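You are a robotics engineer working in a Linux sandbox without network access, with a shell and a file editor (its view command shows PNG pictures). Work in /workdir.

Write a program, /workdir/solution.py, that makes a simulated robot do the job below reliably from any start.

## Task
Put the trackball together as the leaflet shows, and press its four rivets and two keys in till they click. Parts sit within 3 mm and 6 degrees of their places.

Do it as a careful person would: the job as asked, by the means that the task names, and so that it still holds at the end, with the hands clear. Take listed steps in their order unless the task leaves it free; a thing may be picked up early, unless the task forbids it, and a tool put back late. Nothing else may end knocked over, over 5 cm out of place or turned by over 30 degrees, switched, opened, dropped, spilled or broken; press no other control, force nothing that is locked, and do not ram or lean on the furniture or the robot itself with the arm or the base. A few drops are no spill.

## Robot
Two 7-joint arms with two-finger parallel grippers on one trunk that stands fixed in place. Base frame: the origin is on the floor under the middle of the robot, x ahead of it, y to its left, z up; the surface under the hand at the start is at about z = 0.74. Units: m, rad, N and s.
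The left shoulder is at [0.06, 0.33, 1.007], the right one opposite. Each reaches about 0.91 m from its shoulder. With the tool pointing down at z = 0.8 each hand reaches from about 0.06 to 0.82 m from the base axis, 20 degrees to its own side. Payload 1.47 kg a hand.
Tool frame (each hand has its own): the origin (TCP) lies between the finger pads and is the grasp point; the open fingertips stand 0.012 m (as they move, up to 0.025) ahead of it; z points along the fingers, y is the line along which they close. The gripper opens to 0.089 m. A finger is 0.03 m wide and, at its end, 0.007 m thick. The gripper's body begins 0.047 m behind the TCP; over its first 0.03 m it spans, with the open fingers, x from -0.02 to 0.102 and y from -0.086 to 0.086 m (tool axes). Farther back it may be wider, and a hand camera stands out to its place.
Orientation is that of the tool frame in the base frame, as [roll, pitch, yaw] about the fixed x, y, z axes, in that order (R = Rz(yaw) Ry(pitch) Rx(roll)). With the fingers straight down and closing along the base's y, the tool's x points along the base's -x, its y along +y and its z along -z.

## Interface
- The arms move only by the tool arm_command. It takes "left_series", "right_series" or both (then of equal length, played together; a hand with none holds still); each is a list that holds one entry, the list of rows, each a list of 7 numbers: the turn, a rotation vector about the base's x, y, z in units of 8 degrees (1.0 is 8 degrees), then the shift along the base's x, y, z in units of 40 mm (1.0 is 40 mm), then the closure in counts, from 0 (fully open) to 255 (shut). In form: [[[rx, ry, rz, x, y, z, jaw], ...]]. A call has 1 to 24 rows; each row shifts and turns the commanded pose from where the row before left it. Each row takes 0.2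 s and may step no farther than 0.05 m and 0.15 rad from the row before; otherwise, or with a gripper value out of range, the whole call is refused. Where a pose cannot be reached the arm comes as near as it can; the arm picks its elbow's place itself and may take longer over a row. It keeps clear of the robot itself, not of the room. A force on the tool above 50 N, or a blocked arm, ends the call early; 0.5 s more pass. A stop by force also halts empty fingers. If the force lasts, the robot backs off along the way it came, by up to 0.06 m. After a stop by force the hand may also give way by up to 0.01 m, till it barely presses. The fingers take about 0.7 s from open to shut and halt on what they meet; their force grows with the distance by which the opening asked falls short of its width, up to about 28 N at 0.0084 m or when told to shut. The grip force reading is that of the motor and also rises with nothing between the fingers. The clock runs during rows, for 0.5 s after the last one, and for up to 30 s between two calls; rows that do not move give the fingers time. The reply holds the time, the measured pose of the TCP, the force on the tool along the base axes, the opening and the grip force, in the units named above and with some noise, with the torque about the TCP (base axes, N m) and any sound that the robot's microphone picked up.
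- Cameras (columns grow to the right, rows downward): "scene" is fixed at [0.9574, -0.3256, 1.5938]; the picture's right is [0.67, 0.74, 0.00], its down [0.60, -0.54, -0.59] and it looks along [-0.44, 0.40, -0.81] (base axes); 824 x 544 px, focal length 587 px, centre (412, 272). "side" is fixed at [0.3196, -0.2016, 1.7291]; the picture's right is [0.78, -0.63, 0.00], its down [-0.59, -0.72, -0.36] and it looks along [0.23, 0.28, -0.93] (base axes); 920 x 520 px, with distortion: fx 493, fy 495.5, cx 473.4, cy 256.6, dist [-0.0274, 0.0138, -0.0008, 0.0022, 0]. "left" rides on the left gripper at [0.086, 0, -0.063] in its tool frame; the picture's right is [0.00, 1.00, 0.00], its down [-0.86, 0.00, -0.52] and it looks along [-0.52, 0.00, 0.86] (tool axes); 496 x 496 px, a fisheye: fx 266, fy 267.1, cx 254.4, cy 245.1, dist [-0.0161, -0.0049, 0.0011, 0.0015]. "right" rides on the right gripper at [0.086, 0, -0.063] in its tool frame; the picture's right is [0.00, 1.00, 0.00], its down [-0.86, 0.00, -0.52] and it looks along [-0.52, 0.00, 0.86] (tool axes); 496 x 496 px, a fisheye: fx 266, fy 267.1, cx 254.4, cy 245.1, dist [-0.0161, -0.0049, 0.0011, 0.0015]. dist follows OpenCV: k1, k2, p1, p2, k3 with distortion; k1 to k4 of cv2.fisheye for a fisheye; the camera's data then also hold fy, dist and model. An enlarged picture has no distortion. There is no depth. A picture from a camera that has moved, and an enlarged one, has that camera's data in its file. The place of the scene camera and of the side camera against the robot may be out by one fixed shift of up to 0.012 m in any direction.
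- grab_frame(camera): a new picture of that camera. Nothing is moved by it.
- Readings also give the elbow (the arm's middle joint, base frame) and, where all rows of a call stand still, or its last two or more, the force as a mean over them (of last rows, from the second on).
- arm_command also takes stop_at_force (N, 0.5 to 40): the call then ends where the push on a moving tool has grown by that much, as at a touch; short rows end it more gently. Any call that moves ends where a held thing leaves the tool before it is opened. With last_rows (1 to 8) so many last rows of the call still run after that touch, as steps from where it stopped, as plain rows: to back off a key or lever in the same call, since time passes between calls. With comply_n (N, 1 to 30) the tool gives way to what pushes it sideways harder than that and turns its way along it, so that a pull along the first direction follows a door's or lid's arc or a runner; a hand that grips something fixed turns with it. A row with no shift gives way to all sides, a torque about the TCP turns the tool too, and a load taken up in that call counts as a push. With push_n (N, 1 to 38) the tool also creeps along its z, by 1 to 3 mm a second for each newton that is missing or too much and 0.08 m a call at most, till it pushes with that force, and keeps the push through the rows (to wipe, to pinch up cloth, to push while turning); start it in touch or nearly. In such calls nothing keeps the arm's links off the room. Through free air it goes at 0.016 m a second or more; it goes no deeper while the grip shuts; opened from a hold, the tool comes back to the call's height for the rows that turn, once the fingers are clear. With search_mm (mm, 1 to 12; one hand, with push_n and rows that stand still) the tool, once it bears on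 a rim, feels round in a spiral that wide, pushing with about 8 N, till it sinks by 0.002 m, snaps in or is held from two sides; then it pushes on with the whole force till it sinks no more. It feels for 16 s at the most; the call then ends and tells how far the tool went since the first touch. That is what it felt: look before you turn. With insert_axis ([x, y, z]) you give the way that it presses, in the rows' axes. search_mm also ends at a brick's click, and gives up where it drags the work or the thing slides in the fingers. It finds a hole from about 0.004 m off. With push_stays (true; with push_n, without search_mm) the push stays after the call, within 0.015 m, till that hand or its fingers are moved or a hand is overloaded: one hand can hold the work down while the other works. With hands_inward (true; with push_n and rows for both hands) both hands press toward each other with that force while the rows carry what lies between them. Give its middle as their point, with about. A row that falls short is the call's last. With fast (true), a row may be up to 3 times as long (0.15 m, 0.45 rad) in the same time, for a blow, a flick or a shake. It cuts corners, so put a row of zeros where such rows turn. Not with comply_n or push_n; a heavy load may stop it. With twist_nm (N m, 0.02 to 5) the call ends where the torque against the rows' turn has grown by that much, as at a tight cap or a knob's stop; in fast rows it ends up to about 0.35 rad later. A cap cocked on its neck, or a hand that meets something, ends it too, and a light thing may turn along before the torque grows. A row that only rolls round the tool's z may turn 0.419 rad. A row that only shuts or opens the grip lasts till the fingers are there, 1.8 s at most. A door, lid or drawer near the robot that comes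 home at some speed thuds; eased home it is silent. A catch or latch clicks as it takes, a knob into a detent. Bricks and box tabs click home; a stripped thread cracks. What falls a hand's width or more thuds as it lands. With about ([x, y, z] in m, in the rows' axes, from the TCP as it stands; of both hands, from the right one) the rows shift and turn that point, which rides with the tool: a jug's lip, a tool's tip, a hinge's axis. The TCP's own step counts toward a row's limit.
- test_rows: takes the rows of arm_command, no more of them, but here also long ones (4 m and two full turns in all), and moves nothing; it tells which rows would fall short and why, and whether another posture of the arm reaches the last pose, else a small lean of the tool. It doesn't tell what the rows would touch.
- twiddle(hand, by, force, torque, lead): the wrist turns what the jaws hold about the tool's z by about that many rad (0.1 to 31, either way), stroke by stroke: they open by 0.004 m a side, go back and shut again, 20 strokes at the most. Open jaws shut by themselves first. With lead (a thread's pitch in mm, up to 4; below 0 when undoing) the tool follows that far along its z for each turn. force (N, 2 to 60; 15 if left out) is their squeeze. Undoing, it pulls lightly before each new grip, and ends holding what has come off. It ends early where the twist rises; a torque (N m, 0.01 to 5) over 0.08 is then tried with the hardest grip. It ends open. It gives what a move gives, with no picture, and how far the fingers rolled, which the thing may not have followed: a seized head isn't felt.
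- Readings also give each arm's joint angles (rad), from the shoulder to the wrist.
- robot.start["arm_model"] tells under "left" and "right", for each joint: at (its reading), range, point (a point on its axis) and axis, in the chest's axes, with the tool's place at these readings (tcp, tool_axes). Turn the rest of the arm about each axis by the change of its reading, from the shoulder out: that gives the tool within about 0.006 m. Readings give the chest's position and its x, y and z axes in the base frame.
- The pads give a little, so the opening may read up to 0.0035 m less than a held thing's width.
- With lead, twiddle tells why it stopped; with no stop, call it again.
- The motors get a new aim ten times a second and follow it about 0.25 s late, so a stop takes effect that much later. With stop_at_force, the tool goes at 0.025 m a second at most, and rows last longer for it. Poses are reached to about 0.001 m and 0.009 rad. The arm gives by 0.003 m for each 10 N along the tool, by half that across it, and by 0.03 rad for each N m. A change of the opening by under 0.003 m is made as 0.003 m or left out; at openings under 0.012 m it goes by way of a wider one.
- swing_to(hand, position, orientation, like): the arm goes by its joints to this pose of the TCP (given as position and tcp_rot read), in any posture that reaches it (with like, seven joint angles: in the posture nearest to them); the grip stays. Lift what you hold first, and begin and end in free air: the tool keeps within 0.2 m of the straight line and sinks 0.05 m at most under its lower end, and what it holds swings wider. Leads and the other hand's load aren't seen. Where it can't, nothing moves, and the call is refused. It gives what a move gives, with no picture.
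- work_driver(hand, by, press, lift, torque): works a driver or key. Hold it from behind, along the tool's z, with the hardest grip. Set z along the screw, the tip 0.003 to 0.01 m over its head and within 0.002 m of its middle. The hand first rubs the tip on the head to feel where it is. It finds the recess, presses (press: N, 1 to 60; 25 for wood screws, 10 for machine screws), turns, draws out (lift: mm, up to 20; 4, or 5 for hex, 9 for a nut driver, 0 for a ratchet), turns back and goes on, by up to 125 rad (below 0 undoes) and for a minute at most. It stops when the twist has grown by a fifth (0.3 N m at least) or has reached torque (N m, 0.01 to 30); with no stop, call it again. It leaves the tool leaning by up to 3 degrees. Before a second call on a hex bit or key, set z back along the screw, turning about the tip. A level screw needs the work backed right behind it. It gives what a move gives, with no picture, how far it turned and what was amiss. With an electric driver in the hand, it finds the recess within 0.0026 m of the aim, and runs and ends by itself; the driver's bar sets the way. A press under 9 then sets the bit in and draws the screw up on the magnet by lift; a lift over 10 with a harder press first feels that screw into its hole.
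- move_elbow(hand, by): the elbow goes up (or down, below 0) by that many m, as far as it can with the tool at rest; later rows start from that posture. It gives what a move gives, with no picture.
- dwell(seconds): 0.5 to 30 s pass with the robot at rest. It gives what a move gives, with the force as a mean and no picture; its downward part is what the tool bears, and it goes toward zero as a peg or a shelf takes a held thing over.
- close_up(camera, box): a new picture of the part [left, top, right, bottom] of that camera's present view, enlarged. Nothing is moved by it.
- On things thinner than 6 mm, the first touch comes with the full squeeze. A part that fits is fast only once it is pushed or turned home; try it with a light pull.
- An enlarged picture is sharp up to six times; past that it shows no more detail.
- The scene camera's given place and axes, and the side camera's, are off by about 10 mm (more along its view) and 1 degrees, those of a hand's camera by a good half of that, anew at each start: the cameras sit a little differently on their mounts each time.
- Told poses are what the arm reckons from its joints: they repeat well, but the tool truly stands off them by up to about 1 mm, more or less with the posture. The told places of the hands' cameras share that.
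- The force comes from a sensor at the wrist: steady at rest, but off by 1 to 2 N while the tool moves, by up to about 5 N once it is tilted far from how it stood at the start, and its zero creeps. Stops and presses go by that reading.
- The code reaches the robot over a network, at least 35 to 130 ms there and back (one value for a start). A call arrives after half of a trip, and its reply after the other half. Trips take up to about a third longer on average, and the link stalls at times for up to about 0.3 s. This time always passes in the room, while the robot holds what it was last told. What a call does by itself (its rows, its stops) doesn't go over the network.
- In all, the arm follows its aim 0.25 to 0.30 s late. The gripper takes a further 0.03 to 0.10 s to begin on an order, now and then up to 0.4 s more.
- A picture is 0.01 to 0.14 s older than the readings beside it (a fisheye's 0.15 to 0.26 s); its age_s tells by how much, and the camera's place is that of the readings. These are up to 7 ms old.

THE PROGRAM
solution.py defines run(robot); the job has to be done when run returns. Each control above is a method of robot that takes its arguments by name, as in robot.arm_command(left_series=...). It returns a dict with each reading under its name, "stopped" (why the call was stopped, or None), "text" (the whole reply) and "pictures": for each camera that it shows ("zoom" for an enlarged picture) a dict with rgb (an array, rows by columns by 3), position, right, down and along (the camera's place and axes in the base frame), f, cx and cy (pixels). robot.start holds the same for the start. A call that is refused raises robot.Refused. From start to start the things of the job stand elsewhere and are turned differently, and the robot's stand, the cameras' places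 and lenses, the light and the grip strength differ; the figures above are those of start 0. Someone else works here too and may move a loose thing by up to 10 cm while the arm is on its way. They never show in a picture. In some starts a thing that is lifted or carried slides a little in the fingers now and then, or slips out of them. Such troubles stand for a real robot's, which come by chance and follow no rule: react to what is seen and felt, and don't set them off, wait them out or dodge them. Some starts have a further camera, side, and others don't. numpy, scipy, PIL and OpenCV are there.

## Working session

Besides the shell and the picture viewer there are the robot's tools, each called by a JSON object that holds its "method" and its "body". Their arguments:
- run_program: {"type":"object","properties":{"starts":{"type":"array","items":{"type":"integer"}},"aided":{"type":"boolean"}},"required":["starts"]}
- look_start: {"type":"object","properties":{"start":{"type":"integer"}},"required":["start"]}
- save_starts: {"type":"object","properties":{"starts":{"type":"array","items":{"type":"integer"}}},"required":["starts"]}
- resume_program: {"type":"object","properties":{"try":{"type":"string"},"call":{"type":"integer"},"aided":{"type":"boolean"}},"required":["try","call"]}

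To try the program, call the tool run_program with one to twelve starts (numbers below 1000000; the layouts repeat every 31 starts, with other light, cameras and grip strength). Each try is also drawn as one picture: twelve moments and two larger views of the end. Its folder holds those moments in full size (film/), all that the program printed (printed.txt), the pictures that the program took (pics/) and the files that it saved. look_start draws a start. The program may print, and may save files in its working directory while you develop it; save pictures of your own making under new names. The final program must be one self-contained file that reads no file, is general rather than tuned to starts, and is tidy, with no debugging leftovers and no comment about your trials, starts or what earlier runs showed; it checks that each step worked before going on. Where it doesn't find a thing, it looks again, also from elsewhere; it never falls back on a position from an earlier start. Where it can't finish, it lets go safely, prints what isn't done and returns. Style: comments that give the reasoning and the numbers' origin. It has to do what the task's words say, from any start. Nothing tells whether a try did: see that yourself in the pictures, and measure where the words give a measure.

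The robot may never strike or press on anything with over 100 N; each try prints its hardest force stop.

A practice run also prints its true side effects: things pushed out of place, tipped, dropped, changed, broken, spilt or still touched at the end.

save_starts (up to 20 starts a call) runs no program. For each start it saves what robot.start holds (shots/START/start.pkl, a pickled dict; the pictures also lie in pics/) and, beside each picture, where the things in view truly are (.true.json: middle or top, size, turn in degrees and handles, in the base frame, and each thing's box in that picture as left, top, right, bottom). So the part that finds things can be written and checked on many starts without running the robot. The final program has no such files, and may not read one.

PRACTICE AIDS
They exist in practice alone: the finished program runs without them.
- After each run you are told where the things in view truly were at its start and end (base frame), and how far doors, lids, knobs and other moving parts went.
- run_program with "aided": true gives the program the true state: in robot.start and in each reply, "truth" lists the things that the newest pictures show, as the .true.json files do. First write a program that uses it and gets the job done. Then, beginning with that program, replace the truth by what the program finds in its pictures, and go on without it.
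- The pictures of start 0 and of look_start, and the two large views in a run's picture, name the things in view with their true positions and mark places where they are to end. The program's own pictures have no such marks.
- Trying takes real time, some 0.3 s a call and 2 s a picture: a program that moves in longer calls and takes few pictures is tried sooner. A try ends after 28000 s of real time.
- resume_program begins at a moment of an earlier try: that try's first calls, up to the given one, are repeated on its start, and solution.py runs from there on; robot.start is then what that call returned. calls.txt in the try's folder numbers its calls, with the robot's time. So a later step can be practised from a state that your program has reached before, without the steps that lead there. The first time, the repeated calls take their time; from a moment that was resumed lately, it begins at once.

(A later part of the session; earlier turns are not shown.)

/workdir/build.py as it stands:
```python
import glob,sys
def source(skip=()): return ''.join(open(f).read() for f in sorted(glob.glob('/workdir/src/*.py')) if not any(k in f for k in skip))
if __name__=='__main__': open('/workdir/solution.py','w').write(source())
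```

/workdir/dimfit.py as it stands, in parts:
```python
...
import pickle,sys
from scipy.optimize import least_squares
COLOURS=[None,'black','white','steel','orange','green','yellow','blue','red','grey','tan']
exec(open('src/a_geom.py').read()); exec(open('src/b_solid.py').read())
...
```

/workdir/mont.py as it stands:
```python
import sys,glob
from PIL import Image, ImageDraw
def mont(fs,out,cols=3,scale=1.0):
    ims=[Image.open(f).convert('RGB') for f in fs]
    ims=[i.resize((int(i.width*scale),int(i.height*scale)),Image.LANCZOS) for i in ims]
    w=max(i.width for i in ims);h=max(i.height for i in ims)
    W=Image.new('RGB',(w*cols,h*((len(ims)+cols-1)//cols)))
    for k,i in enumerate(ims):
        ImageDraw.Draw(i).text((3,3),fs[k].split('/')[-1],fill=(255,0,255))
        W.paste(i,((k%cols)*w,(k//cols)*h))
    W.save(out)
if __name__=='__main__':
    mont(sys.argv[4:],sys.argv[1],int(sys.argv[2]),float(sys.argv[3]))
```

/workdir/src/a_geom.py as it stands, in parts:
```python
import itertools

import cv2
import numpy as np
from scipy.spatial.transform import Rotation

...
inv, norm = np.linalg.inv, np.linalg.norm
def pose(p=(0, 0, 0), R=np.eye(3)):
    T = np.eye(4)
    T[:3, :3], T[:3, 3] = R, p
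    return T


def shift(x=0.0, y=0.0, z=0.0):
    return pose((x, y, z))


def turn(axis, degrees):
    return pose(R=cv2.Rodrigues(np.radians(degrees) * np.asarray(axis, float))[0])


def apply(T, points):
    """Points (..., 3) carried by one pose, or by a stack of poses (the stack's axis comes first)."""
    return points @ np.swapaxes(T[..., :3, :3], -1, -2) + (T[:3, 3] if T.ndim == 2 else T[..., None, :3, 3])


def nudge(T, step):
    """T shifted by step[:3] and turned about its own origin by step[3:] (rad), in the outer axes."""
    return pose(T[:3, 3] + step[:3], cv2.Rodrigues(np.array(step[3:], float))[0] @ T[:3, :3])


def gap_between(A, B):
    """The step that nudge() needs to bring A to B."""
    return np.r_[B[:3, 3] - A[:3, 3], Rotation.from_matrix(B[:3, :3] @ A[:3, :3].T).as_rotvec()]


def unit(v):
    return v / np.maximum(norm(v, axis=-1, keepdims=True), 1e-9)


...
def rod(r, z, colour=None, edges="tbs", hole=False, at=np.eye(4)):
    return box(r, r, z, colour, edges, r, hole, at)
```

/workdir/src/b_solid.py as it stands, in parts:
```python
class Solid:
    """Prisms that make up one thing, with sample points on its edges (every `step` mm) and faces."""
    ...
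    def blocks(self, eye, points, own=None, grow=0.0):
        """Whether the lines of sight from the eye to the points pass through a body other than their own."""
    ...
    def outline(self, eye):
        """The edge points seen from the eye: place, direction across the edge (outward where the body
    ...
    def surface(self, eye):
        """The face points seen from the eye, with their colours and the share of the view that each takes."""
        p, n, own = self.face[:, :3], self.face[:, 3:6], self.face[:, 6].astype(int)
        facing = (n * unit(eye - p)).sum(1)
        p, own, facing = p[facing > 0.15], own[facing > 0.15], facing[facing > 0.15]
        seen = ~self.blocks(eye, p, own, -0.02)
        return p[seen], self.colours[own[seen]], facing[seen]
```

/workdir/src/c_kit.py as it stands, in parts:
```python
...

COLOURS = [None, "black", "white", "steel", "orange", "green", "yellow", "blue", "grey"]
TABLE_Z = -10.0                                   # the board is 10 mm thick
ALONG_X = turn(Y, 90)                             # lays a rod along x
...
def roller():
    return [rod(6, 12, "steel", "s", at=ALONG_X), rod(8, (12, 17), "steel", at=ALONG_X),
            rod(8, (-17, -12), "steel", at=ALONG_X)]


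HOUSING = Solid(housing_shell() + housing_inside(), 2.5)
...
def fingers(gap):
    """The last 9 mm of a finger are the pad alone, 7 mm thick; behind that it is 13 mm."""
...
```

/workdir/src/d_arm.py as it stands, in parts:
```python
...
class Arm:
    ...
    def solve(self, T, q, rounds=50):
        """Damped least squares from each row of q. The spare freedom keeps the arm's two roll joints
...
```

View /workdir/v/m0.png

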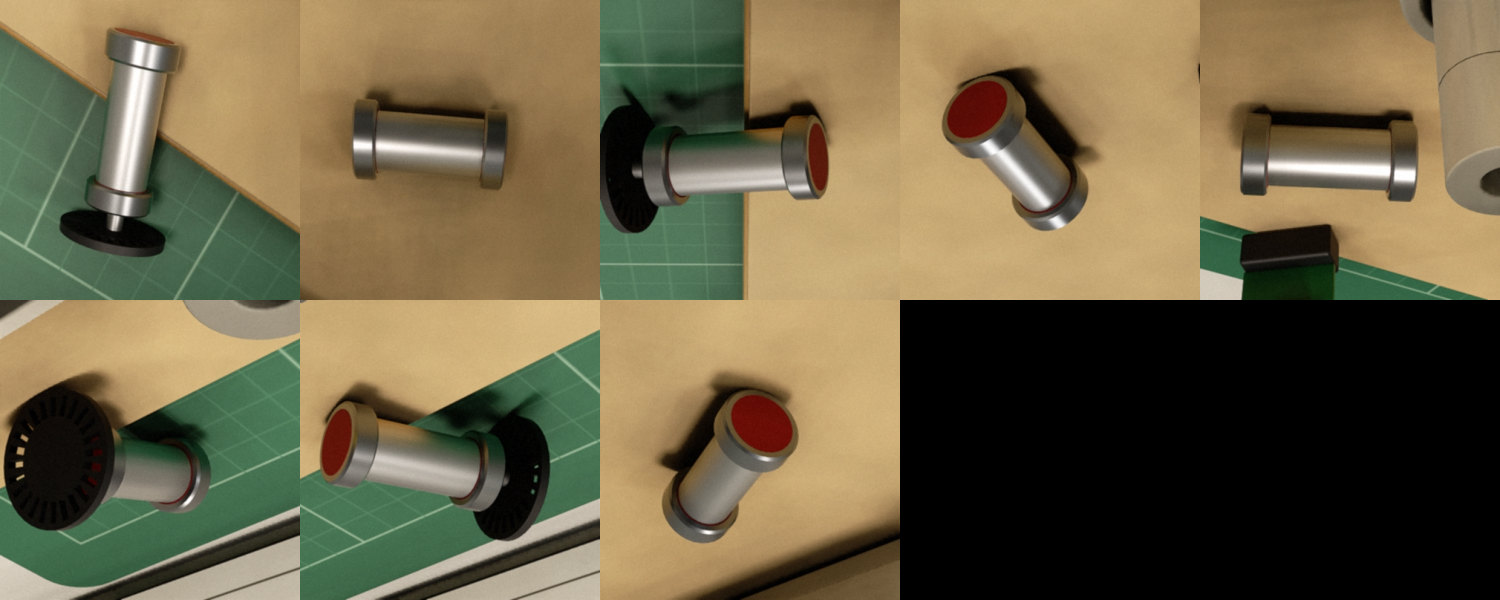

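```bash
cd /workdir
cat > src/e_sight.py <<'E'


# ----------------------------------------------------------------------------------------------
# Seeing: a known shape is first searched for over many poses, then fitted to the pictures' edges.
# ----------------------------------------------------------------------------------------------

class View:
    """An enlarged picture, the pose T of its camera, and the solids that stand in the way."""

    def __init__(self, picture, T, gain, screens=()):
        self.rgb, self.T, self.gain, self.screens = picture["rgb"], T, gain, list(screens)
        self.f, self.middle = picture["f"], np.array([picture["cx"], picture["cy"]]) - 0.5

    @property
    def eye(self):
        return self.T[:3, 3]

    def project(self, points):
        local = (points - self.eye) @ self.T[:3, :3]
        return local[..., :2] / np.maximum(local[..., 2:], 1.0) * self.f + self.middle

    def shows(self, points, screens=()):
        u = self.project(points)
        seen = (u > 2).all(1) & (u < np.array(self.rgb.shape[1::-1]) - 3).all(1)
        for solid, T in self.screens + list(screens):
            if seen.any():
                seen[seen] = ~solid.blocks(apply(inv(T), self.eye), apply(inv(T), points[seen]))
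        return seen

    def sample(self, u, blur):
        """Balanced colours at the pixels u (rows, columns, 2), smoothed over `blur` pixels."""
        image = cv2.GaussianBlur(self.rgb, (0, 0), max(blur, 0.6)).astype(np.float32)
        return cv2.remap(image, u.astype(np.float32), None, cv2.INTER_LINEAR, None, cv2.BORDER_REPLICATE) * self.gain

    def edges_near(self, points, across, reach):
        """The colour steps on a line through each point: their offsets (mm) and strengths (0 to 1)."""
        u = self.project(points)
        sideways = self.project(points + across) - u
        along = self.project(points + 0.4 * unit(np.cross(across, points - self.eye))) - u
        scale = np.median(norm(sideways, axis=1))
        step = max(0.7 / scale, reach / 14)
        offsets = np.arange(-16, 17) * step
        lines = u[:, None] + offsets[:, None] * sideways[:, None]
        colours = self.sample(np.vstack([lines + k * along[:, None] for k in (-1, 0, 1)]), 0.7 * step * scale)
        colours = colours.reshape(3, len(u), -1, 3).mean(0)
        slope = norm(colours[:, 2:] - colours[:, :-2], axis=2)
        before, here, after = slope[:, :-2], slope[:, 1:-1], slope[:, 2:]
        between = np.clip(0.5 * (after - before) / np.maximum(2 * here - after - before, 1e-6), -0.5, 0.5)
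        contrast = here / (colours[:, 2:-2].mean(2) + 15)
        # A step of an eighth of the brightness counts half; grain and the board's texture stay well below it.
        return offsets[2:-2] + between * step, ((here > before) & (here >= after)) / (1 + (0.12 / (contrast + 1e-6)) ** 2)

    def visible_outline(self, solid, T, screens):
        points, across, _, _ = solid.outline(apply(inv(T), self.eye))
        points, across = apply(T, points), across @ T[:3, :3].T
        seen = self.shows(points, screens)
        return points[seen], across[seen]

    def plan_view(self, centre, half, step):
        """The picture laid onto the level plane through `centre`, rows along x and columns along y."""
        ticks = np.arange(-half, half + 1) * step
        plane = centre + np.stack(np.meshgrid(ticks, ticks, [0.0], indexing="ij"), -1)[:, :, 0]
        return self.sample(self.project(plane), 0.5 * step * self.f / norm(centre - self.eye))


def fit(solid, T, views, reaches, screens=(), prior=None):
    """The pose near T at which the solid's edges lie on the pictures' edges, looked for within each
    of the `reaches` (mm) in turn. Every nearby colour step pulls, and the pull narrows, so that a
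    shadow beside the true edge loses out. A prior is a pose and a 6 x 6 weight for gap_between()."""
    hold = 0.05 * np.diag([1, 1, 1] + [solid.radius ** 2] * 3)
    for reach in reaches:
        found = []
        for view in views:
            points, across = view.visible_outline(solid, T, screens)
            if len(points):
                found.append((np.c_[across, np.cross(points - T[:3, 3], across)], *view.edges_near(points, across, reach)))
        if not found:
            break
        J, offsets, strengths = (np.vstack(column) for column in zip(*found))
        wish, weight = (gap_between(T, prior[0]), prior[1]) if prior else (np.zeros(6), 0 * hold)
        step = np.zeros(6)
        for width in reach * np.array([0.5, 0.5, 0.4, 0.4, 0.3, 0.3, 0.25, 0.25]):
            pull = strengths * np.exp(-0.5 * ((offsets - (J @ step)[:, None]) / width) ** 2)
            total = pull.sum(1) + 1e-9
            trust = total / (total + 0.3)
            step = np.linalg.solve(J.T @ (J * trust[:, None]) + hold + weight,
                                   J.T @ (trust * (pull * offsets).sum(1) / total) + weight @ wish)
        T = nudge(T, step)
    return T


def support(solid, T, view, tolerance, screens=()):
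    """The share of the solid's visible edge points that have a colour step within the tolerance (mm),
    and the number of these points."""
    points, across = view.visible_outline(solid, T, screens)
    if not len(points):
        return 0.0, 0
    offsets, strengths = view.edges_near(points, across, 3 * tolerance)
    return (strengths * np.exp(-0.5 * (offsets / tolerance) ** 2)).max(1).mean(), len(points)


def spread(count):
    """Directions spread evenly over the sphere."""
    z = 1 - (2 * np.arange(count) + 1) / count
    around = np.arange(count) * np.pi * (3 - np.sqrt(5))
    return np.c_[np.sqrt(1 - z * z) * np.cos(around), np.sqrt(1 - z * z) * np.sin(around), z]


SIGHTS, BINS = spread(160), 8


@functools.cache
def template(solid, sight):
    """A fixed number of edge points and of face points, as seen from one of the SIGHTS."""
    eye, count = 400 * SIGHTS[sight], int(40 + 1.5 * solid.radius)
    points, across, _, _ = solid.outline(eye)
    faces, colours, facing = solid.surface(eye)
    some = np.linspace(0, len(points) - 1, count).astype(int)
    others = np.searchsorted(np.cumsum(facing) / facing.sum(), (np.arange(count) + 0.5) / count)
    return points[some], across[some], faces[others], colours[others]


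def edge_maps(plan):
    """For each of BINS directions, how clear an edge runs across that direction at or beside a pixel."""
    gx, gy = cv2.Sobel(plan, -1, 0, 1) / 4, cv2.Sobel(plan, -1, 1, 0) / 4
    xx, yy, xy = (gx * gx).sum(2), (gy * gy).sum(2), (gx * gy).sum(2)
    contrast = np.hypot(xx - yy, 2 * xy) / (plan.mean(2) + 15) ** 2
    heading = np.arctan2(2 * xy, xx - yy)
    return [cv2.dilate(contrast / (contrast + 0.15 ** 2) * np.maximum(np.cos(heading - 2 * np.pi * k / BINS), 0),
                       np.ones((3, 3))) for k in range(BINS)]


def search(solid, poses, views, centre, reach, step, tinted=True):
    """Tries each of the poses (given about x = y = 0) at all places within `reach` mm of the centre.
    Returns the poses at their best places and their scores, the best first. On a level plane a
    sideways shift of the solid is the same shift of its picture, which makes this quick."""
    count = int(reach / (2 * step))
    half = 2 * count + int(2.2 * solid.radius / step)
    ticks, size = 2 * np.arange(-count, count + 1), 2 * half + 1
    shifts = (ticks[:, None] * size + ticks).ravel()
    poses = shift(centre[0], centre[1]) @ poses
    turned, total = poses[:, :3, :3].transpose(0, 2, 1), 0
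    for view in views:
        plan = view.plan_view(centre, half, step)
        maps = np.array(edge_maps(plan) + (colour_maps(plan) if tinted else []))
        maps = (255 * maps).astype(np.uint8).ravel()
        sights = (np.einsum("nij,nj->ni", turned, view.eye - poses[:, :3, 3]) @ SIGHTS.T).argmax(1)
        used, which = np.unique(sights, return_inverse=True)
        points, across, faces, colours = (np.array(a)[which] for a in zip(*(template(solid, k) for k in used)))
        across = across @ turned
        bins = np.round(np.arctan2(across[..., 1], across[..., 0]) / np.pi * BINS).astype(int) % BINS
        score = 1.0
        for local, layers in [(points, bins), (faces, BINS + colours)][:1 + tinted]:
            ray = apply(poses, local) - view.eye
            on_plane = view.eye[:2] + ray[..., :2] * (centre[2] - view.eye[2]) / ray[..., 2:]
            cell = np.clip(np.round((on_plane - centre[:2]) / step).astype(int) + half, 2 * count, size - 1 - 2 * count)
            index, rows = np.unique((layers * size + cell[..., 0]) * size + cell[..., 1], return_inverse=True)
            values = maps[index[:, None] + shifts]
            score = score * sum(values[column].astype(np.uint16) for column in rows.reshape(cell.shape[:2]).T) / 255 / cell.shape[1]
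        total = total + score / len(views)
    best = total.argmax(1)
    poses[:, :2, 3] += step * np.c_[ticks[best // len(ticks)], ticks[best % len(ticks)]]
    order = np.argsort(-total.max(1))
    return poses[order], total.max(1)[order]
E
cat > src/f_hand.py <<'E'


# ----------------------------------------------------------------------------------------------
# A hand: its readings, moves and camera, all in the kit's frame.
# ----------------------------------------------------------------------------------------------

class Trouble(Exception):
    """A step that did not work."""


# The opening (mm) that the fingers take at a closure, as measured with nothing between them.
CLOSURES = [255, 245, 235, 225, 215, 200, 175, 150, 100, 50, 0]
OPENINGS = [0.0, 3.9, 7.6, 10.9, 14.0, 19.0, 28.0, 36.7, 54.0, 72.0, 88.8]
CAMERA = np.array([86.0, 0.0, -63.0])


def camera_pose(picture):
    axes = np.c_[picture["right"], picture["down"], picture["along"]]
    return pose(1000 * np.array(picture["position"]), Rotation.from_matrix(axes).as_matrix())


def viewpoint(eye, aim, heading, off=15):
    """The tool's pose that puts its camera at `eye`, on the side `heading` (degrees about z), and
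    sees `aim` at `off` degrees from the tool's z. The fingers begin to hide things at about 43."""
    sight = unit(np.array(aim, float) - eye)
    y = unit(np.cross(sight, turn(Z, heading)[:3, 0]))
    R = np.c_[np.cross(y, sight), y, sight] @ turn(Y, off)[:3, :3]
    return pose(eye - R @ CAMERA, R)


class Hand:
    def __init__(self, robot, side, readings):
        self.robot, self.side, self.readings = robot, side, readings
        self.sign = 1 if side == "left" else -1
        self.arm = Arm(robot.start, side)
        self.base = np.eye(4)                     # the robot's base in the kit's frame, as this arm reckons it
        self.mount = np.eye(4)                    # the true camera in the frame of the told one
        self.gain = np.ones(3, np.float32)
        self.closure = 0
        self.lens = robot.start["pictures"][side]
        self.told_camera = inv(self.tool) @ camera_pose(self.lens)

    @property
    def tool(self):
        R = Rotation.from_euler("xyz", self.readings[self.side + "_tcp_rot"]).as_matrix()
        return self.base @ pose(1000 * np.array(self.readings[self.side + "_position"]), R)

    @property
    def joints(self):
        return np.array(self.readings[self.side + "_joint angles"])

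    @property
    def gap(self):
        return 1000 * self.readings[self.side + "_finger_gap"]

    def call(self, control, **arguments):
        reply = getattr(self.robot, control)(**arguments)
        self.readings.update({name: value for name, value in reply.items() if name != "pictures"})
        return reply

    def postures(self, T):
        return self.arm.postures(inv(self.base) @ T, self.joints)

    def spare_reach(self, T):
        return self.arm.spare_reach(inv(self.base) @ T)

    def swing(self, T, posture):
        T = inv(self.base) @ T
        try:
            reply = self.call("swing_to", hand=self.side, position=(T[:3, 3] / 1000).tolist(), like=posture.tolist(),
                              orientation=Rotation.from_matrix(T[:3, :3]).as_euler("xyz").tolist())
        except self.robot.Refused as refusal:
            raise Trouble(f"the {self.side} arm would not swing: {refusal}")
        if reply["stopped"]:
            raise Trouble(f"the {self.side} arm was stopped: {reply['stopped']}")

    def rows(self, path, speed):
        """Rows that lead from where the tool is through the poses of the path at `speed` mm/s."""
        rows, R = [], self.base[:3, :3].T
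        for A, B in zip([self.tool] + path, path):
            step = gap_between(A, B)
            count = int(max(norm(step[:3]) / (0.2 * speed), norm(step[3:]) / 0.12)) + 1
            rows += [(np.r_[np.degrees(R @ step[3:]) / 8, R @ step[:3] / 40] / count).tolist() + [self.closure]] * count
        return rows

    def play(self, rows, **options):
        for k in range(0, len(rows), 24):
            reply = self.call("arm_command", **{self.side + "_series": [rows[k:k + 24]]}, **options)
            if reply["stopped"]:
                break
        return reply

    def move(self, *path, speed=120, **options):
        return self.play(self.rows(list(path), speed), **options)

    def set_opening(self, opening):
        self.closure = int(round(np.interp(opening, OPENINGS, CLOSURES)))
        return self.play([[0] * 6 + [self.closure]])

    def settle(self, seconds=0.5):
        """A picture is up to 0.26 s older than the pose told with it, so the arm must have come to rest."""
        self.call("dwell", seconds=seconds)

    def look(self, points):
        """An enlarged picture that takes in the points."""
        local = apply(inv(self.tool @ self.told_camera @ self.mount), points)
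        aside = np.hypot(local[:, 0], local[:, 1]) + 1e-9
        bearing = np.arctan2(aside, local[:, 2])
        bent = bearing * (1 + np.polyval(np.r_[self.lens["dist"][::-1], 0], bearing ** 2))
        u = local[:, :2] * (self.lens["f"] * bent / aside)[:, None] + [self.lens["cx"], self.lens["cy"]]
        size = len(self.lens["rgb"])
        half = np.clip(np.ptp(u, axis=0).max() / 2, size / 12, size / 3)          # sharp up to six times
        middle = np.clip((u.min(0) + u.max(0)) / 2, half, size - 1 - half)
        frame = [int(v) for v in np.r_[middle - half, middle + half]]
        picture = self.call("close_up", camera=self.side, box=frame)["pictures"]["zoom"]
        view = View(picture, self.base @ camera_pose(picture) @ self.mount, self.gain,
                    [(finger_solid(round(self.gap * 2) / 2), self.tool)])
        view.told = camera_pose(picture)
        return view
E
python3 - <<'E'
import re
s=open('/workdir/src/a_geom.py').read()
s=s.replace("import itertools\n","import functools\nimport itertools\n").replace("from scipy.spatial.transform","from scipy.optimize import least_squares\nfrom scipy.spatial.transform")
open('/workdir/src/a_geom.py','w').write(s)
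s=open('/workdir/src/c_kit.py').read()
s=s.replace('"blue", "grey"]','"blue", "grey", "red"]')
s=s.replace('''    return [rod(6, 12, "steel", "s", at=ALONG_X), rod(8, (12, 17), "steel", at=ALONG_X),
            rod(8, (-17, -12), "steel", at=ALONG_X)]''','''    """A steel barrel with a bearing at each end; the bearings have red seals."""
    prisms = [rod(6, 12, "steel", "s", at=ALONG_X)]
    for a in (-1, 1):
        prisms += [rod(8, (12 * a, 17 * a), "steel", at=ALONG_X),
                   rod(6.4, (16.8 * a, 17.1 * a), "red", "t" if a > 0 else "b", at=ALONG_X)]
    return prisms''')
s+='''

@functools.cache
def finger_solid(gap):
    return Solid(fingers(gap), 3.0)
'''
open('/workdir/src/c_kit.py','w').write(s)
E
cat > t2.py <<'E'
import build,pickle,time; exec(build.source())
np.set_printoptions(precision=2,suppress=True,linewidth=170)
for run in ('009_start29','009_start6'):
    L,TR,H=pickle.load(open(f'runs/{run}/log.pkl','rb'))
    for t,c in L:
        if t!='housing': continue
        v=View(c,camera_pose(c),np.ones(3,'f4')); t0=time.time()
        P,S=search(HOUSING,np.array([shift(0,0,750)@turn(Z,a) for a in range(0,360,4)]),[v],np.array([650,0,768.]),150,1.5,False)
        t1=time.time(); T=fit(HOUSING,P[0],[v],(6,4,3,2,1.5,1))
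        print(run,P[0][:3,3],S[:8],np.degrees(np.arctan2(P[:8,1,0],P[:8,0,0])).round(),'fit',gap_between(shift(*H),T)*[1,1,1,57,57,57],np.array(support(HOUSING,T,v,.5)),round(t1-t0,2),round(time.time()-t1,2))
E
python3 t2.py
```

```text
009_start29 [716. -63. 750.] [0.77 0.73 0.71 0.63 0.6  0.53 0.5  0.5 ] [   0.   -4.    4.    8.   -8.  180. -176.  176.] fit [-4.5  -1.54  1.83  0.45 -0.33  0.01] [   0.75 1512.  ] 2.45 0.16
009_start29 [719. -66. 750.] [0.72 0.69 0.68 0.6  0.58 0.51 0.5  0.5 ] [  0.   4.  -4.   8.  -8. 180. 176.  92.] fit [-1.83 -6.04  2.77  0.25  0.32 -0.05] [   0.72 1570.  ] 0.46 0.16
009_start29 [722. -63. 750.] [0.74 0.67 0.66 0.56 0.55 0.48 0.47 0.45] [   0.   -4.    4.   -8.    8.  180. -176.  176.] fit [ 4.65 -3.49  4.32 -0.58  0.26 -0.27] [   0.76 1494.  ] 0.45 0.14
009_start29 [722. -66. 750.] [0.78 0.73 0.72 0.64 0.58 0.55 0.53 0.5 ] [   0.    4.   -4.    8.   -8.  180. -176.   12.] fit [ 1.33 -5.1   1.7  -0.85 -0.21  0.6 ] [   0.77 1529.  ] 0.44 0.15
009_start29 [716. -63. 750.] [0.76 0.74 0.67 0.62 0.54 0.5  0.48 0.48] [   0.    4.   -4.    8.   -8.  180.   92. -176.] fit [-2.22 -4.56  0.94 -0.5   0.37  0.75] [   0.77 1537.  ] 0.93 0.16
009_start29 [716. -60. 750.] [0.72 0.66 0.59 0.57 0.51 0.47 0.46 0.44] [   0.    4.   -4.    8.   -8.  180. -176.   88.] fit [-2.93 -0.05  0.54  0.13  0.15  0.89] [   0.76 1497.  ] 0.44 0.15
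009_start6 [725.  39. 750.] [0.83 0.76 0.72 0.65 0.64 0.53 0.52 0.52] [  0.   4.  -4.   8.  -8. 180. -92. -88.] fit [ 4.07 -2.15  2.82 -0.49 -0.02  0.19] [   0.8 1513. ] 0.47 0.16
009_start6 [722.  42. 750.] [0.84 0.76 0.73 0.64 0.63 0.57 0.54 0.53] [  0.   4.  -4.   8.  -8. 180. 176. -88.] fit [ 3.41  3.1   2.19 -0.32 -0.42  0.25] [   0.77 1521.  ] 1.11 0.16
009_start6 [716.  42. 750.] [0.75 0.67 0.65 0.54 0.53 0.5  0.48 0.48] [   0.    4.   -4.    8.   -8.  180. -176.  -88.] fit [-3.26  3.37  0.69  0.24 -0.23  0.39] [   0.8 1502. ] 0.49 0.16
009_start6 [719.  33. 750.] [0.79 0.78 0.74 0.65 0.63 0.52 0.52 0.51] [  0.   4.  -4.  -8.   8. 180. -88. -84.] fit [-0.33 -5.55  2.89  0.   -0.05  0.05] [   0.78 1537.  ] 0.84 0.13
009_start6 [713.  36. 750.] [0.77 0.74 0.72 0.58 0.57 0.53 0.53 0.5 ] [   0.    4.   -4.   -8.    8.  180. -176.  176.] fit [-5.81 -3.59  1.9  -0.1  -0.06  0.02] [   0.78 1464.  ] 0.38 0.13
009_start6 [713.  42. 750.] [0.74 0.66 0.65 0.55 0.53 0.51 0.48 0.47] [   0.    4.   -4.   -8.    8.  180.  -88. -176.] fit [-5.03  3.4   2.61 -0.23  0.03  0.01] [   0.78 1485.  ] 0.39 0.14
```

```bash
cd /workdir && cat > src/k_cell.py <<'E'


def square(centre, half):
    return np.array(centre, float) + half * np.array([(a, b, 0) for a in (-1, 1) for b in (-1, 1)])


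class Cell:
    def __init__(self, robot):
        readings = dict(robot.start)
        self.hands = [Hand(robot, side, readings) for side in ("left", "right")]
        self.views = []

    def go(self, hand, T):
        postures = hand.postures(T)
        if not len(postures):
            raise Trouble("out of reach")
        hand.swing(T, postures[0])

    def park(self, hand):
        self.go(hand, hand.base @ shift(300, 430 * hand.sign, 1050) @ turn(Z, 180 + 60 * hand.sign) @ turn(X, 180))

    def station(self, hand, eye, aim, heading):
        """Brings the camera to the eye, or as near to it as the arm reaches."""
        toward = unit(apply(hand.base, hand.arm.shoulder) - eye)
        for back in range(0, 300, 20):
            T = viewpoint(eye + back * toward * (1, 1, 0), aim, heading)
            if hand.spare_reach(T) > 15 and len(hand.postures(T)):
                self.go(hand, T)
                return hand.settle(0.8)
        raise Trouble("no view")

    def find_housing(self):
        hand = self.hands[0]
        turns = np.array([shift(z=750) @ turn(Z, a) for a in range(0, 360, 4)])
        for x, y in ((640, 0), (640, 200), (640, -200), (480, 0)):
            self.station(hand, np.array([x - 170, y / 2 + 80, 1140]), (x, y, 750), 215)
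            view = hand.look(square((x, y, 750), 210))
            T = search(HOUSING, turns, [view], np.array([x, y, 768.0]), 170, 1.5, tinted=False)[0][0]
            T = fit(HOUSING, T, [view], (6, 4, 3, 2, 1.5))
            if support(HOUSING, T, view, 1.0)[0] > 0.55:
                for hand in self.hands:
                    hand.base = inv(pose(T[:3, 3]) @ turn(Z, np.degrees(np.arctan2(T[1, 0], T[0, 0]))))
                return
        raise Trouble("the housing was not found")

    def calibrate(self, hand, views):
        seen = []
        for view in views:
            turns = np.array([turn(Z, a) for a in (-2, 0, 2)])
            T = search(HOUSING, turns, [view], 18 * Z, 30, 1.0, tinted=False)[0][0]
            T = fit(HOUSING, T, [view], (5, 4, 3, 2, 1.5, 1, 0.7, 0.7))
            if support(HOUSING, T, view, 0.5)[0] > 0.5:
                seen.append((view.told, inv(view.T) @ T))
        if len(seen) < 3:
            raise Trouble(f"the {hand.side} camera could not be calibrated")

        def misfit(x):
            base, mount = nudge(hand.base, x[:6]), nudge(np.eye(4), x[6:])
            gaps = [gap_between(np.eye(4), base @ told @ mount @ housing) / np.repeat([0.3, 0.002], 3) for told, housing in seen]
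            return np.concatenate(gaps + [x[3:5] / 0.002, x[6:] / np.repeat([6, 0.012], 3)])

        x = least_squares(misfit, np.zeros(12), x_scale="jac").x
        print(hand.side, x.round(4), (misfit(x)[:6 * len(seen)].reshape(-1, 6) * np.repeat([0.3, 2], 3)).round(2))
        hand.base, hand.mount = nudge(hand.base, x[:6]), nudge(np.eye(4), x[6:])

    def survey(self, hand):
        s, close, wide = hand.sign, [], []
        for eye, heading in (((-230, 150, 330), 150), ((-70, 400, 330), 90), ((60, 190, 370), 10), ((-50, -40, 330), -70)):
            self.station(hand, np.array(eye) * (1, s, 1), (-20, 150 * s, 0), heading * s)
            close.append(hand.look(square(25 * Z, 90)))
            wide += [hand.look(square((x, y * s, 0), 125)) for x in (-120, 95) for y in (50, 295)]
        before = hand.base
        self.calibrate(hand, close)
        for view in close + wide:
            view.T = hand.base @ view.told @ hand.mount
            view.screens = [(solid, hand.base @ inv(before) @ T) for solid, T in view.screens]
        self.views += wide
        return close
E
cat > dev.py <<'E'
# development helpers, appended to the sources
import pickle,time
np.set_printoptions(precision=2,suppress=True,linewidth=170)
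def pack(v): return dict(rgb=v.rgb,T=v.T,told=v.told,f=v.f,cx=v.middle[0]+.5,cy=v.middle[1]+.5,gain=v.gain,screens=[(2*abs(s.prisms[0].T[1,3])-7,T) for s,T in v.screens[:1]])
def unpack(d):
    v=View(d,d['T'],d['gain'],[(finger_solid(round(g*2)/2),T) for g,T in d['screens']]); v.told=d['told']; return v
def overlay(v,items,size=None,crop=None):
    im=(255*(v.rgb/255.)**.75).astype('u1'); k=1; o=np.zeros(2)
    if crop is not None:
        u=v.project(crop[0]); r=crop[1]*v.f/norm(crop[0]-v.eye); k=size/(2*r); o=u-r
        im=cv2.warpAffine(im,np.array([[k,0,-o[0]*k],[0,k,-o[1]*k]]),(size,size),flags=cv2.INTER_CUBIC)
    elif size: k=size/im.shape[1]; o=np.full(2,-.5+.5/k); im=cv2.resize(im,None,fx=k,fy=k,interpolation=cv2.INTER_AREA)
    for j,(s,T) in enumerate(items):
        P=apply(T,s.outline(apply(inv(T),v.eye))[0])
        for u in (v.project(P)-o)*k:
            if abs(u).max()<5000: cv2.circle(im,tuple(np.round(u*16).astype(int)),11,[(255,0,255),(0,255,255),(255,60,0)][j%3],-1,cv2.LINE_AA,4)
    return im
def sheet(ims,out,cols):
    ims=list(ims)
    while len(ims)%cols: ims.append(ims[0]*0)
    cv2.imwrite(out,np.vstack([np.hstack(ims[i:i+cols]) for i in range(0,len(ims),cols)])[...,::-1])
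E
cat > mk.py <<'E'
# python3 mk.py extra.py  -> solution.py = sources + dev helpers + extra
import sys,build
open('/workdir/solution.py','w').write(build.source()+'\n'+open('/workdir/dev.py').read()+'\n'+open(sys.argv[1]).read())
E
cat > r1.py <<'E'
def run(robot):
    c=Cell(robot); L,R=c.hands; c.park(R); c.find_housing(); close=[]
    for h in c.hands:
        close+=c.survey(h); c.park(h)
    print('time',L.readings['time_s'])
    pickle.dump(dict(views=[pack(v) for v in c.views],close=[pack(v) for v in close],cal=[(h.base,h.mount) for h in c.hands],start={k:v for k,v in robot.start.items()}),open('log.pkl','wb'))
    h=L; T=shift(-120,100,60)@turn(Z,120)@turn(X,180); c.go(h,T@shift(z=-60)); h.move(T); 
    def rep(t,T): print(t,gap_between(T,h.tool)*[1,1,1,57,57,57],h.readings['left_ft_force'],h.readings['time_s'])
    rep('move',T); h.settle(); rep('settled',T); h.settle(); rep('settled',T)
    for k in range(3): h.play([[0]*6+[0]]); rep('zero',T)
    for d in (.3,.3,-.3,1,-1,3):
        T0=h.tool; h.move(shift(x=d)@T0); rep(f'x{d}',T0)
    for d in (.3,-.3,-2):
        T0=h.tool; h.move(shift(z=d)@T0); rep(f'z{d}',T0)
    T0=h.tool; h.move(shift(z=-15)@T0,speed=15,stop_at_force=4); rep('z-15',T0)
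    print(h.readings['text'])
E
python3 mk.py r1.py
```

```text
(no output)
```

{"method": "run_program", "body": {"starts": [0]}}

```text
start 0: the program crashed; ended at 24 s after 13 calls; force stops 0; side effects: none; picture: runs/010_start0/film.png
truly, at the start (base frame, m): encoder roller middle [0.609, 0.23, 0.76], turned 129.0 degrees; encoder roller middle [0.496, 0.08, 0.76], turned 46.0 degrees; idler roller middle [0.402, 0.176, 0.748], turned -35.0 degrees; optical sensor middle [0.552, 0.308, 0.766], turned 116.0 degrees; optical sensor middle [0.488, 0.296, 0.766], turned -100.0 degrees; click switch middle [0.408, -0.046, 0.75], turned 105.0 degrees; click switch middle [0.765, 0.273, 0.75], turned -31.0 degrees; yellow ball middle [0.628, 0.115, 0.779], turned 12.0 degrees; trackball cover middle [0.639, -0.18, 0.766], turned 6.0 degrees; push rivet middle [0.505, -0.12, 0.757], turned -86.0 degrees; push rivet middle [0.504, -0.278, 0.757], turned -119.0 degrees; push rivet middle [0.517, -0.325, 0.757], turned -52.0 degrees; push rivet middle [0.483, -0.363, 0.745], turned -111.0 degrees; click key middle [0.602, -0.338, 0.757], turned -139.0 degrees; click key middle [0.528, -0.365, 0.75], turned 11.0 degrees; trackball housing middle [0.62, -0.01, 0.777], turned -90.0 degrees
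truly, at the end (base frame, m): encoder roller middle [0.609, 0.23, 0.76], turned 129.0 degrees; encoder roller middle [0.496, 0.08, 0.76], turned 46.0 degrees; idler roller middle [0.402, 0.176, 0.748], turned -35.0 degrees; optical sensor middle [0.552, 0.308, 0.766], turned 116.0 degrees; optical sensor middle [0.488, 0.296, 0.766], turned -100.0 degrees; click switch middle [0.408, -0.046, 0.75], turned 105.0 degrees; click switch middle [0.765, 0.273, 0.75], turned -31.0 degrees; yellow ball middle [0.628, 0.115, 0.779], turned 12.0 degrees; trackball cover middle [0.639, -0.18, 0.766], turned 6.0 degrees; push rivet middle [0.505, -0.12, 0.757], turned -86.0 degrees; push rivet middle [0.504, -0.278, 0.757], turned -119.0 degrees; push rivet middle [0.517, -0.325, 0.757], turned -52.0 degrees; push rivet middle [0.483, -0.363, 0.745], turned -111.0 degrees; click key middle [0.602, -0.338, 0.757], turned -139.0 degrees; click key middle [0.528, -0.365, 0.75], turned 11.0 degrees; trackball housing middle [0.62, -0.01, 0.777], turned -90.0 degrees
Traceback (most recent call last):
  File "solution.py", line 762, in run
    c=Cell(robot); L,R=c.hands; c.park(R); c.find_housing(); close=[]
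                                           ~~~~~~~~~~~~~~^^
  File "solution.py", line 703, in find_housing
    raise Trouble("the housing was not found")
<run_path>.Trouble: the housing was not found
```

```bash
cd /workdir && ls runs/010_start0/pics; cat runs/010_start0/calls.txt; python3 mont.py v/m0.png 4 0.8 runs/010_start0/pics/*zoom.png; cat runs/010_start0/pics/*zoom.json
```

```text
000_left.json
000_left.png
000_right.json
000_right.png
000_scene.json
000_scene.png
000_side.json
000_side.png
005_zoom.json
005_zoom.png
009_zoom.json
009_zoom.png
013_zoom.json
013_zoom.png
017_zoom.json
017_zoom.png
1 2.5 s swing_to
2 4.6 s swing_to
3 5.9 s dwell
4 6.0 s close_up
5 10.5 s swing_to
6 11.9 s dwell
7 11.9 s close_up
8 16.6 s swing_to
9 17.9 s dwell
10 18.0 s close_up
11 22.1 s swing_to
12 23.4 s dwell
13 23.5 s close_up
{"position": [0.4701, 0.0801, 1.141], "right": [-0.5267, 0.7575, -0.3857], "down": [0.6153, 0.6529, 0.4418], "along": [0.5865, -0.0047, -0.8099], "f": 171.1, "cx": 128.8, "cy": 366.7, "age_s": 0.245}{"position": [0.4699, 0.1799, 1.1403], "right": [-0.5577, 0.8048, -0.2031], "down": [0.5873, 0.5554, 0.5887], "along": [0.5867, 0.2091, -0.7823], "f": 162.0, "cx": 148.4, "cy": 347.2, "age_s": 0.237}{"position": [0.4703, -0.0194, 1.1405], "right": [-0.4831, 0.6954, -0.5321], "down": [0.6595, 0.6887, 0.3014], "along": [0.576, -0.2053, -0.7913], "f": 256.3, "cx": 154.7, "cy": 402.1, "age_s": 0.218}{"position": [0.3105, 0.0811, 1.1416], "right": [-0.5249, 0.7575, -0.3881], "down": [0.6166, 0.6527, 0.4401], "along": [0.5867, -0.0083, -0.8097], "f": 171.6, "cx": 127.7, "cy": 367.8, "age_s": 0.24}
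```

View /workdir/v/m0.png

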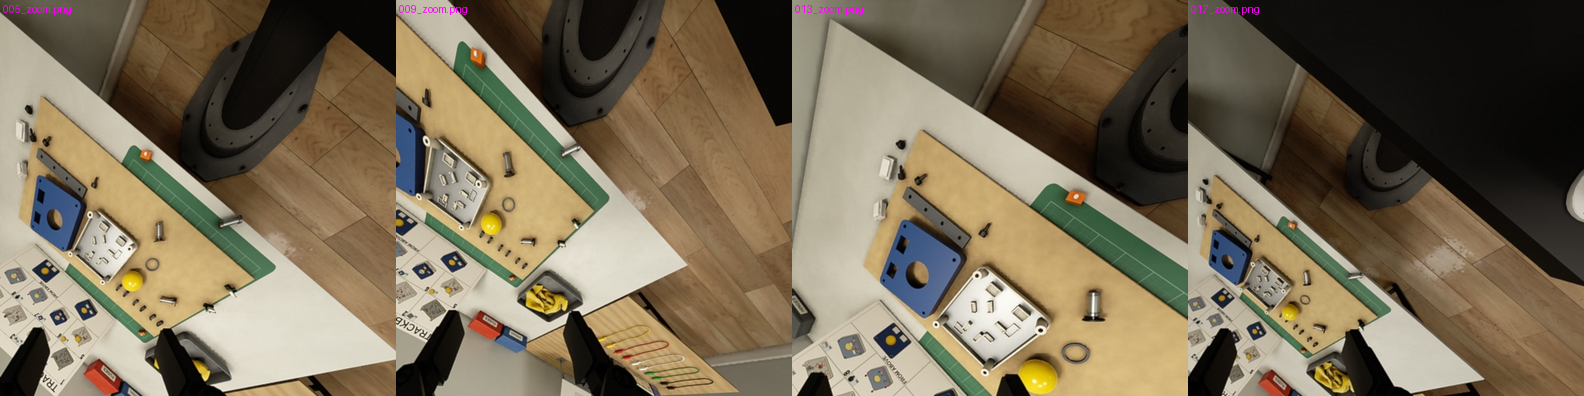

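```bash
cd /workdir && python3 - <<'E'
s=open('src/f_hand.py').read()
i=s.index('    def look(self')
s=s[:i]+'''    def enlarge(self, low, high):
        """A close-up of the part low..high of the image plane at distance 1. It spans its box's
        corners with the fisheye's bend taken out, so the box is inscribed in these corners."""
        corners = np.array([low, (low[0], high[1]), (high[0], low[1]), high])
        aside = norm(corners, axis=1, keepdims=True) + 1e-9
        bearing = np.arctan(aside)
        bent = bearing * (1 + np.polyval(np.r_[self.lens["dist"][::-1], 0], bearing ** 2))
        u = corners / aside * bent * self.lens["f"] + [self.lens["cx"], self.lens["cy"]]
        frame = np.r_[np.floor([u[:2, 0].max(), u[::2, 1].max()]), np.ceil([u[2:, 0].min(), u[1::2, 1].min()])]
        frame = np.clip(frame, 0, len(self.lens["rgb"])).astype(int).tolist()
        return self.call("close_up", camera=self.side, box=frame)["pictures"]["zoom"]

    def look(self, points, tile=2.0):
        """A view that takes in the points, pieced together from close-ups `tile` wide at most. One
        0.3 wide is enlarged six times, the most that is sharp."""
        local = apply(inv(self.tool @ self.told_camera @ self.mount), points)
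        flat = np.clip(local[:, :2] / np.maximum(local[:, 2:], 1), -0.95, 0.95)
        counts = np.ceil(np.ptp(flat, axis=0) / tile + 1e-6).astype(int)
        width = max((np.ptp(flat, axis=0) / counts).max(), 0.3)
        low = np.clip((flat.min(0) + flat.max(0) - counts * width) / 2, -1, 1 - counts * width)
        size = len(self.lens["rgb"])
        f, rgb = size / width, np.zeros((*(counts[::-1] * size), 3), np.uint8)
        for cell in np.ndindex(*counts):
            piece = self.enlarge(low + width * (np.array(cell) - 0.02), low + width * (np.array(cell) + 1.02))
            scale = piece["f"] / f
            origin = np.array([piece["cx"], piece["cy"]]) - 0.5 + piece["f"] * (low + width * np.array(cell)) + scale / 2
            rgb[cell[1] * size:, cell[0] * size:][:size, :size] = cv2.warpAffine(
                piece["rgb"], np.c_[scale * np.eye(2), origin], (size, size), None,
                cv2.INTER_CUBIC | cv2.WARP_INVERSE_MAP, cv2.BORDER_REPLICATE)
        told = camera_pose(piece)
        view = View({"rgb": rgb, "f": f, "cx": -f * low[0], "cy": -f * low[1]}, self.base @ told @ self.mount,
                    self.gain, [(finger_solid(round(self.gap * 2) / 2), self.tool)])
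        view.told = told
        return view
'''
open('src/f_hand.py','w').write(s)
s=open('src/k_cell.py').read()
s=s.replace("hand.look(square((x, y, 750), 210))","hand.look(square((x, y, 750), 200), 0.95)")
i=s.index('    def survey')
s=s[:i]+'''    def survey(self, hand):
        s, views = hand.sign, []
        area = np.array([(x, y * s, 0) for x in (-235, 200) for y in (-90, 420)], float)
        for eye, aim, heading in (((-230, 150, 340), (-40, 150, 0), 150), ((-70, 380, 350), (-20, 150, 0), 80),
                                  ((60, 190, 390), (-20, 160, 0), 5), ((-60, -30, 350), (-20, 110, 0), -40)):
            self.station(hand, np.array(eye) * (1, s, 1), np.array(aim) * (1, s, 1), heading * s)
            views.append(hand.look(area, 0.7))
        before = hand.base
        self.calibrate(hand, views)
        for view in views:
            view.T = hand.base @ view.told @ hand.mount
            view.screens = [(solid, hand.base @ inv(before) @ T) for solid, T in view.screens]
        self.views += views
'''
open('src/k_cell.py','w').write(s)
s=open('r1.py').read()
s=s.replace("close+=c.survey(h)","c.survey(h)").replace("close=[pack(v) for v in close],","")
open('r1.py','w').write(s)
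E
python3 mk.py r1.py
```

```text
(no output)
```

{"method": "run_program", "body": {"starts": [0]}}

```text
start 0: the program ran to its end; ended at 77 s after 90 calls; force stops 0; side effects: none; picture: runs/011_start0/film.png
truly, at the start (base frame, m): encoder roller middle [0.609, 0.23, 0.76], turned 129.0 degrees; encoder roller middle [0.496, 0.08, 0.76], turned 46.0 degrees; idler roller middle [0.402, 0.176, 0.748], turned -35.0 degrees; optical sensor middle [0.552, 0.308, 0.766], turned 116.0 degrees; optical sensor middle [0.488, 0.296, 0.766], turned -100.0 degrees; click switch middle [0.408, -0.046, 0.75], turned 105.0 degrees; click switch middle [0.765, 0.273, 0.75], turned -31.0 degrees; yellow ball middle [0.628, 0.115, 0.779], turned 12.0 degrees; trackball cover middle [0.639, -0.18, 0.766], turned 6.0 degrees; push rivet middle [0.505, -0.12, 0.757], turned -86.0 degrees; push rivet middle [0.504, -0.278, 0.757], turned -119.0 degrees; push rivet middle [0.517, -0.325, 0.757], turned -52.0 degrees; push rivet middle [0.483, -0.363, 0.745], turned -111.0 degrees; click key middle [0.602, -0.338, 0.757], turned -139.0 degrees; click key middle [0.528, -0.365, 0.75], turned 11.0 degrees; trackball housing middle [0.62, -0.01, 0.777], turned -90.0 degrees
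truly, at the end (base frame, m): encoder roller middle [0.609, 0.23, 0.76], turned 129.0 degrees; encoder roller middle [0.496, 0.08, 0.76], turned 46.0 degrees; idler roller middle [0.402, 0.176, 0.748], turned -35.0 degrees; optical sensor middle [0.552, 0.308, 0.766], turned 116.0 degrees; optical sensor middle [0.488, 0.296, 0.766], turned -100.0 degrees; click switch middle [0.408, -0.046, 0.75], turned 105.0 degrees; click switch middle [0.765, 0.273, 0.75], turned -31.0 degrees; yellow ball middle [0.628, 0.115, 0.779], turned 12.0 degrees; trackball cover middle [0.639, -0.18, 0.766], turned 6.0 degrees; push rivet middle [0.505, -0.12, 0.757], turned -86.0 degrees; push rivet middle [0.504, -0.278, 0.757], turned -119.0 degrees; push rivet middle [0.517, -0.325, 0.757], turned -52.0 degrees; push rivet middle [0.483, -0.363, 0.745], turned -111.0 degrees; click key middle [0.602, -0.338, 0.757], turned -139.0 degrees; click key middle [0.528, -0.365, 0.75], turned 11.0 degrees; trackball kit board middle [0.595, -0.01, 0.752], turned -90.0 degrees
left [ 4.21  5.48 -0.01 -0.    0.   -0.    1.   -2.63 -3.15  0.01 -0.   -0.01] [[ 0.09  0.04  0.24  0.29 -0.75  0.12]
 [-0.14  0.   -0.14  0.05 -1.14  0.3 ]
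 [ 0.08 -0.02 -0.19 -0.31 -0.71 -0.13]
 [-0.04 -0.02  0.09 -0.    1.45 -0.29]]
right [ 4.94  7.95  0.66  0.    0.   -0.01  0.56 -2.09  6.58  0.   -0.01 -0.  ] [[-0.07  0.04 -0.19  0.89  0.4  -0.24]
 [ 0.12  0.04  0.1   1.04 -0.69  0.11]
 [ 0.04 -0.08  0.05 -1.53 -0.36  0.48]
 [-0.09 -0.01  0.04 -0.48 -0.32 -0.35]]
time 55.9
move [-0.08  0.07  0.18  0.08  0.15  0.05] [-0.3, 0.2, -0.3] 63.5
settled [-0.08  0.07 -0.02  0.04 -0.01  0.05] [-0.5, 0.4, -0.4] 64.5
settled [-0.08  0.07  0.08  0.04 -0.01  0.05] [-0.4, 0.3, -0.4] 65.6
zero [-0.08  0.07  0.08  0.04 -0.01  0.05] [-0.3, 0.1, -0.3] 66.4
zero [-0.08  0.07  0.08  0.04 -0.01  0.05] [-0.5, 0.1, -0.5] 67.1
zero [-0.08  0.07  0.08  0.04 -0.01  0.05] [-0.2, 0.0, -0.3] 67.9
x0.3 [ 0.1  0.  -0.   0.   0.   0. ] [-0.2, 0.3, -0.4] 68.7
x0.3 [-0.1 -0.   0.   0.   0.   0. ] [-0.4, 0.2, -0.5] 69.5
x-0.3 [0. 0. 0. 0. 0. 0.] [-0.4, 0.1, -0.3] 70.2
x1 [ 1.5  0.3 -0.   0.   0.   0. ] [-0.5, 0.2, -0.3] 71.0
x-1 [-1.5 -0.4  0.2  0.   0.   0. ] [0.0, 0.2, -0.2] 71.8
x3 [ 3.4   0.21 -0.2   0.    0.    0.  ] [-0.4, 0.1, 0.0] 72.5
z0.3 [-0.2 -0.1  0.   0.   0.   0. ] [-0.3, 0.1, 0.0] 73.3
z-0.3 [ 0.1  0.  -0.   0.   0.   0. ] [-0.4, 0.0, 0.1] 74.1
z-2 [-0.    0.1  -2.2   0.1   0.06 -0.  ] [-0.3, -0.1, -0.1] 74.9
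z-15 [ -0.02   0.1  -15.4   -0.06   0.11   0.  ] [-0.4, 0.1, -0.5] 76.7
time_s: 76.7
left_position: [0.5038, 0.0903, 0.7925]
left_tcp_rot: [-3.141, -0.002, 2.093]
left_ft_force: [-0.4, 0.1, -0.5]
left_torque: [-0.02, -0.06, 0.0]
left_finger_gap: 0.0887
left_grasp_force: 0.0
left_joint angles: [0.513, 0.374, -0.019, 2.101, 0.009, 0.667, 2.583]
left_elbow: [0.1961, 0.254, 1.2609]
right_position: [0.3002, -0.4307, 1.0501]
right_tcp_rot: [3.138, -0.002, 2.096]
right_ft_force: [0.0, 0.0, 0.3]
right_torque: [-0.01, 0.01, 0.01]
right_finger_gap: 0.0887
right_grasp_force: 0.2
right_joint angles: [-0.339, -0.763, -0.042, 2.436, -0.026, 1.466, -2.461]
right_elbow: [-0.096, -0.277, 1.2548]
left joints allow a turn about the tool's z of: [6.283, -1.222]
chest position: [0.0001, 0.0001, 1.0068]
chest axes: [[1.0, 0.0, 0.0], [0.0, 1.0, 0.0], [0.0, 0.0, 1.0]]
```

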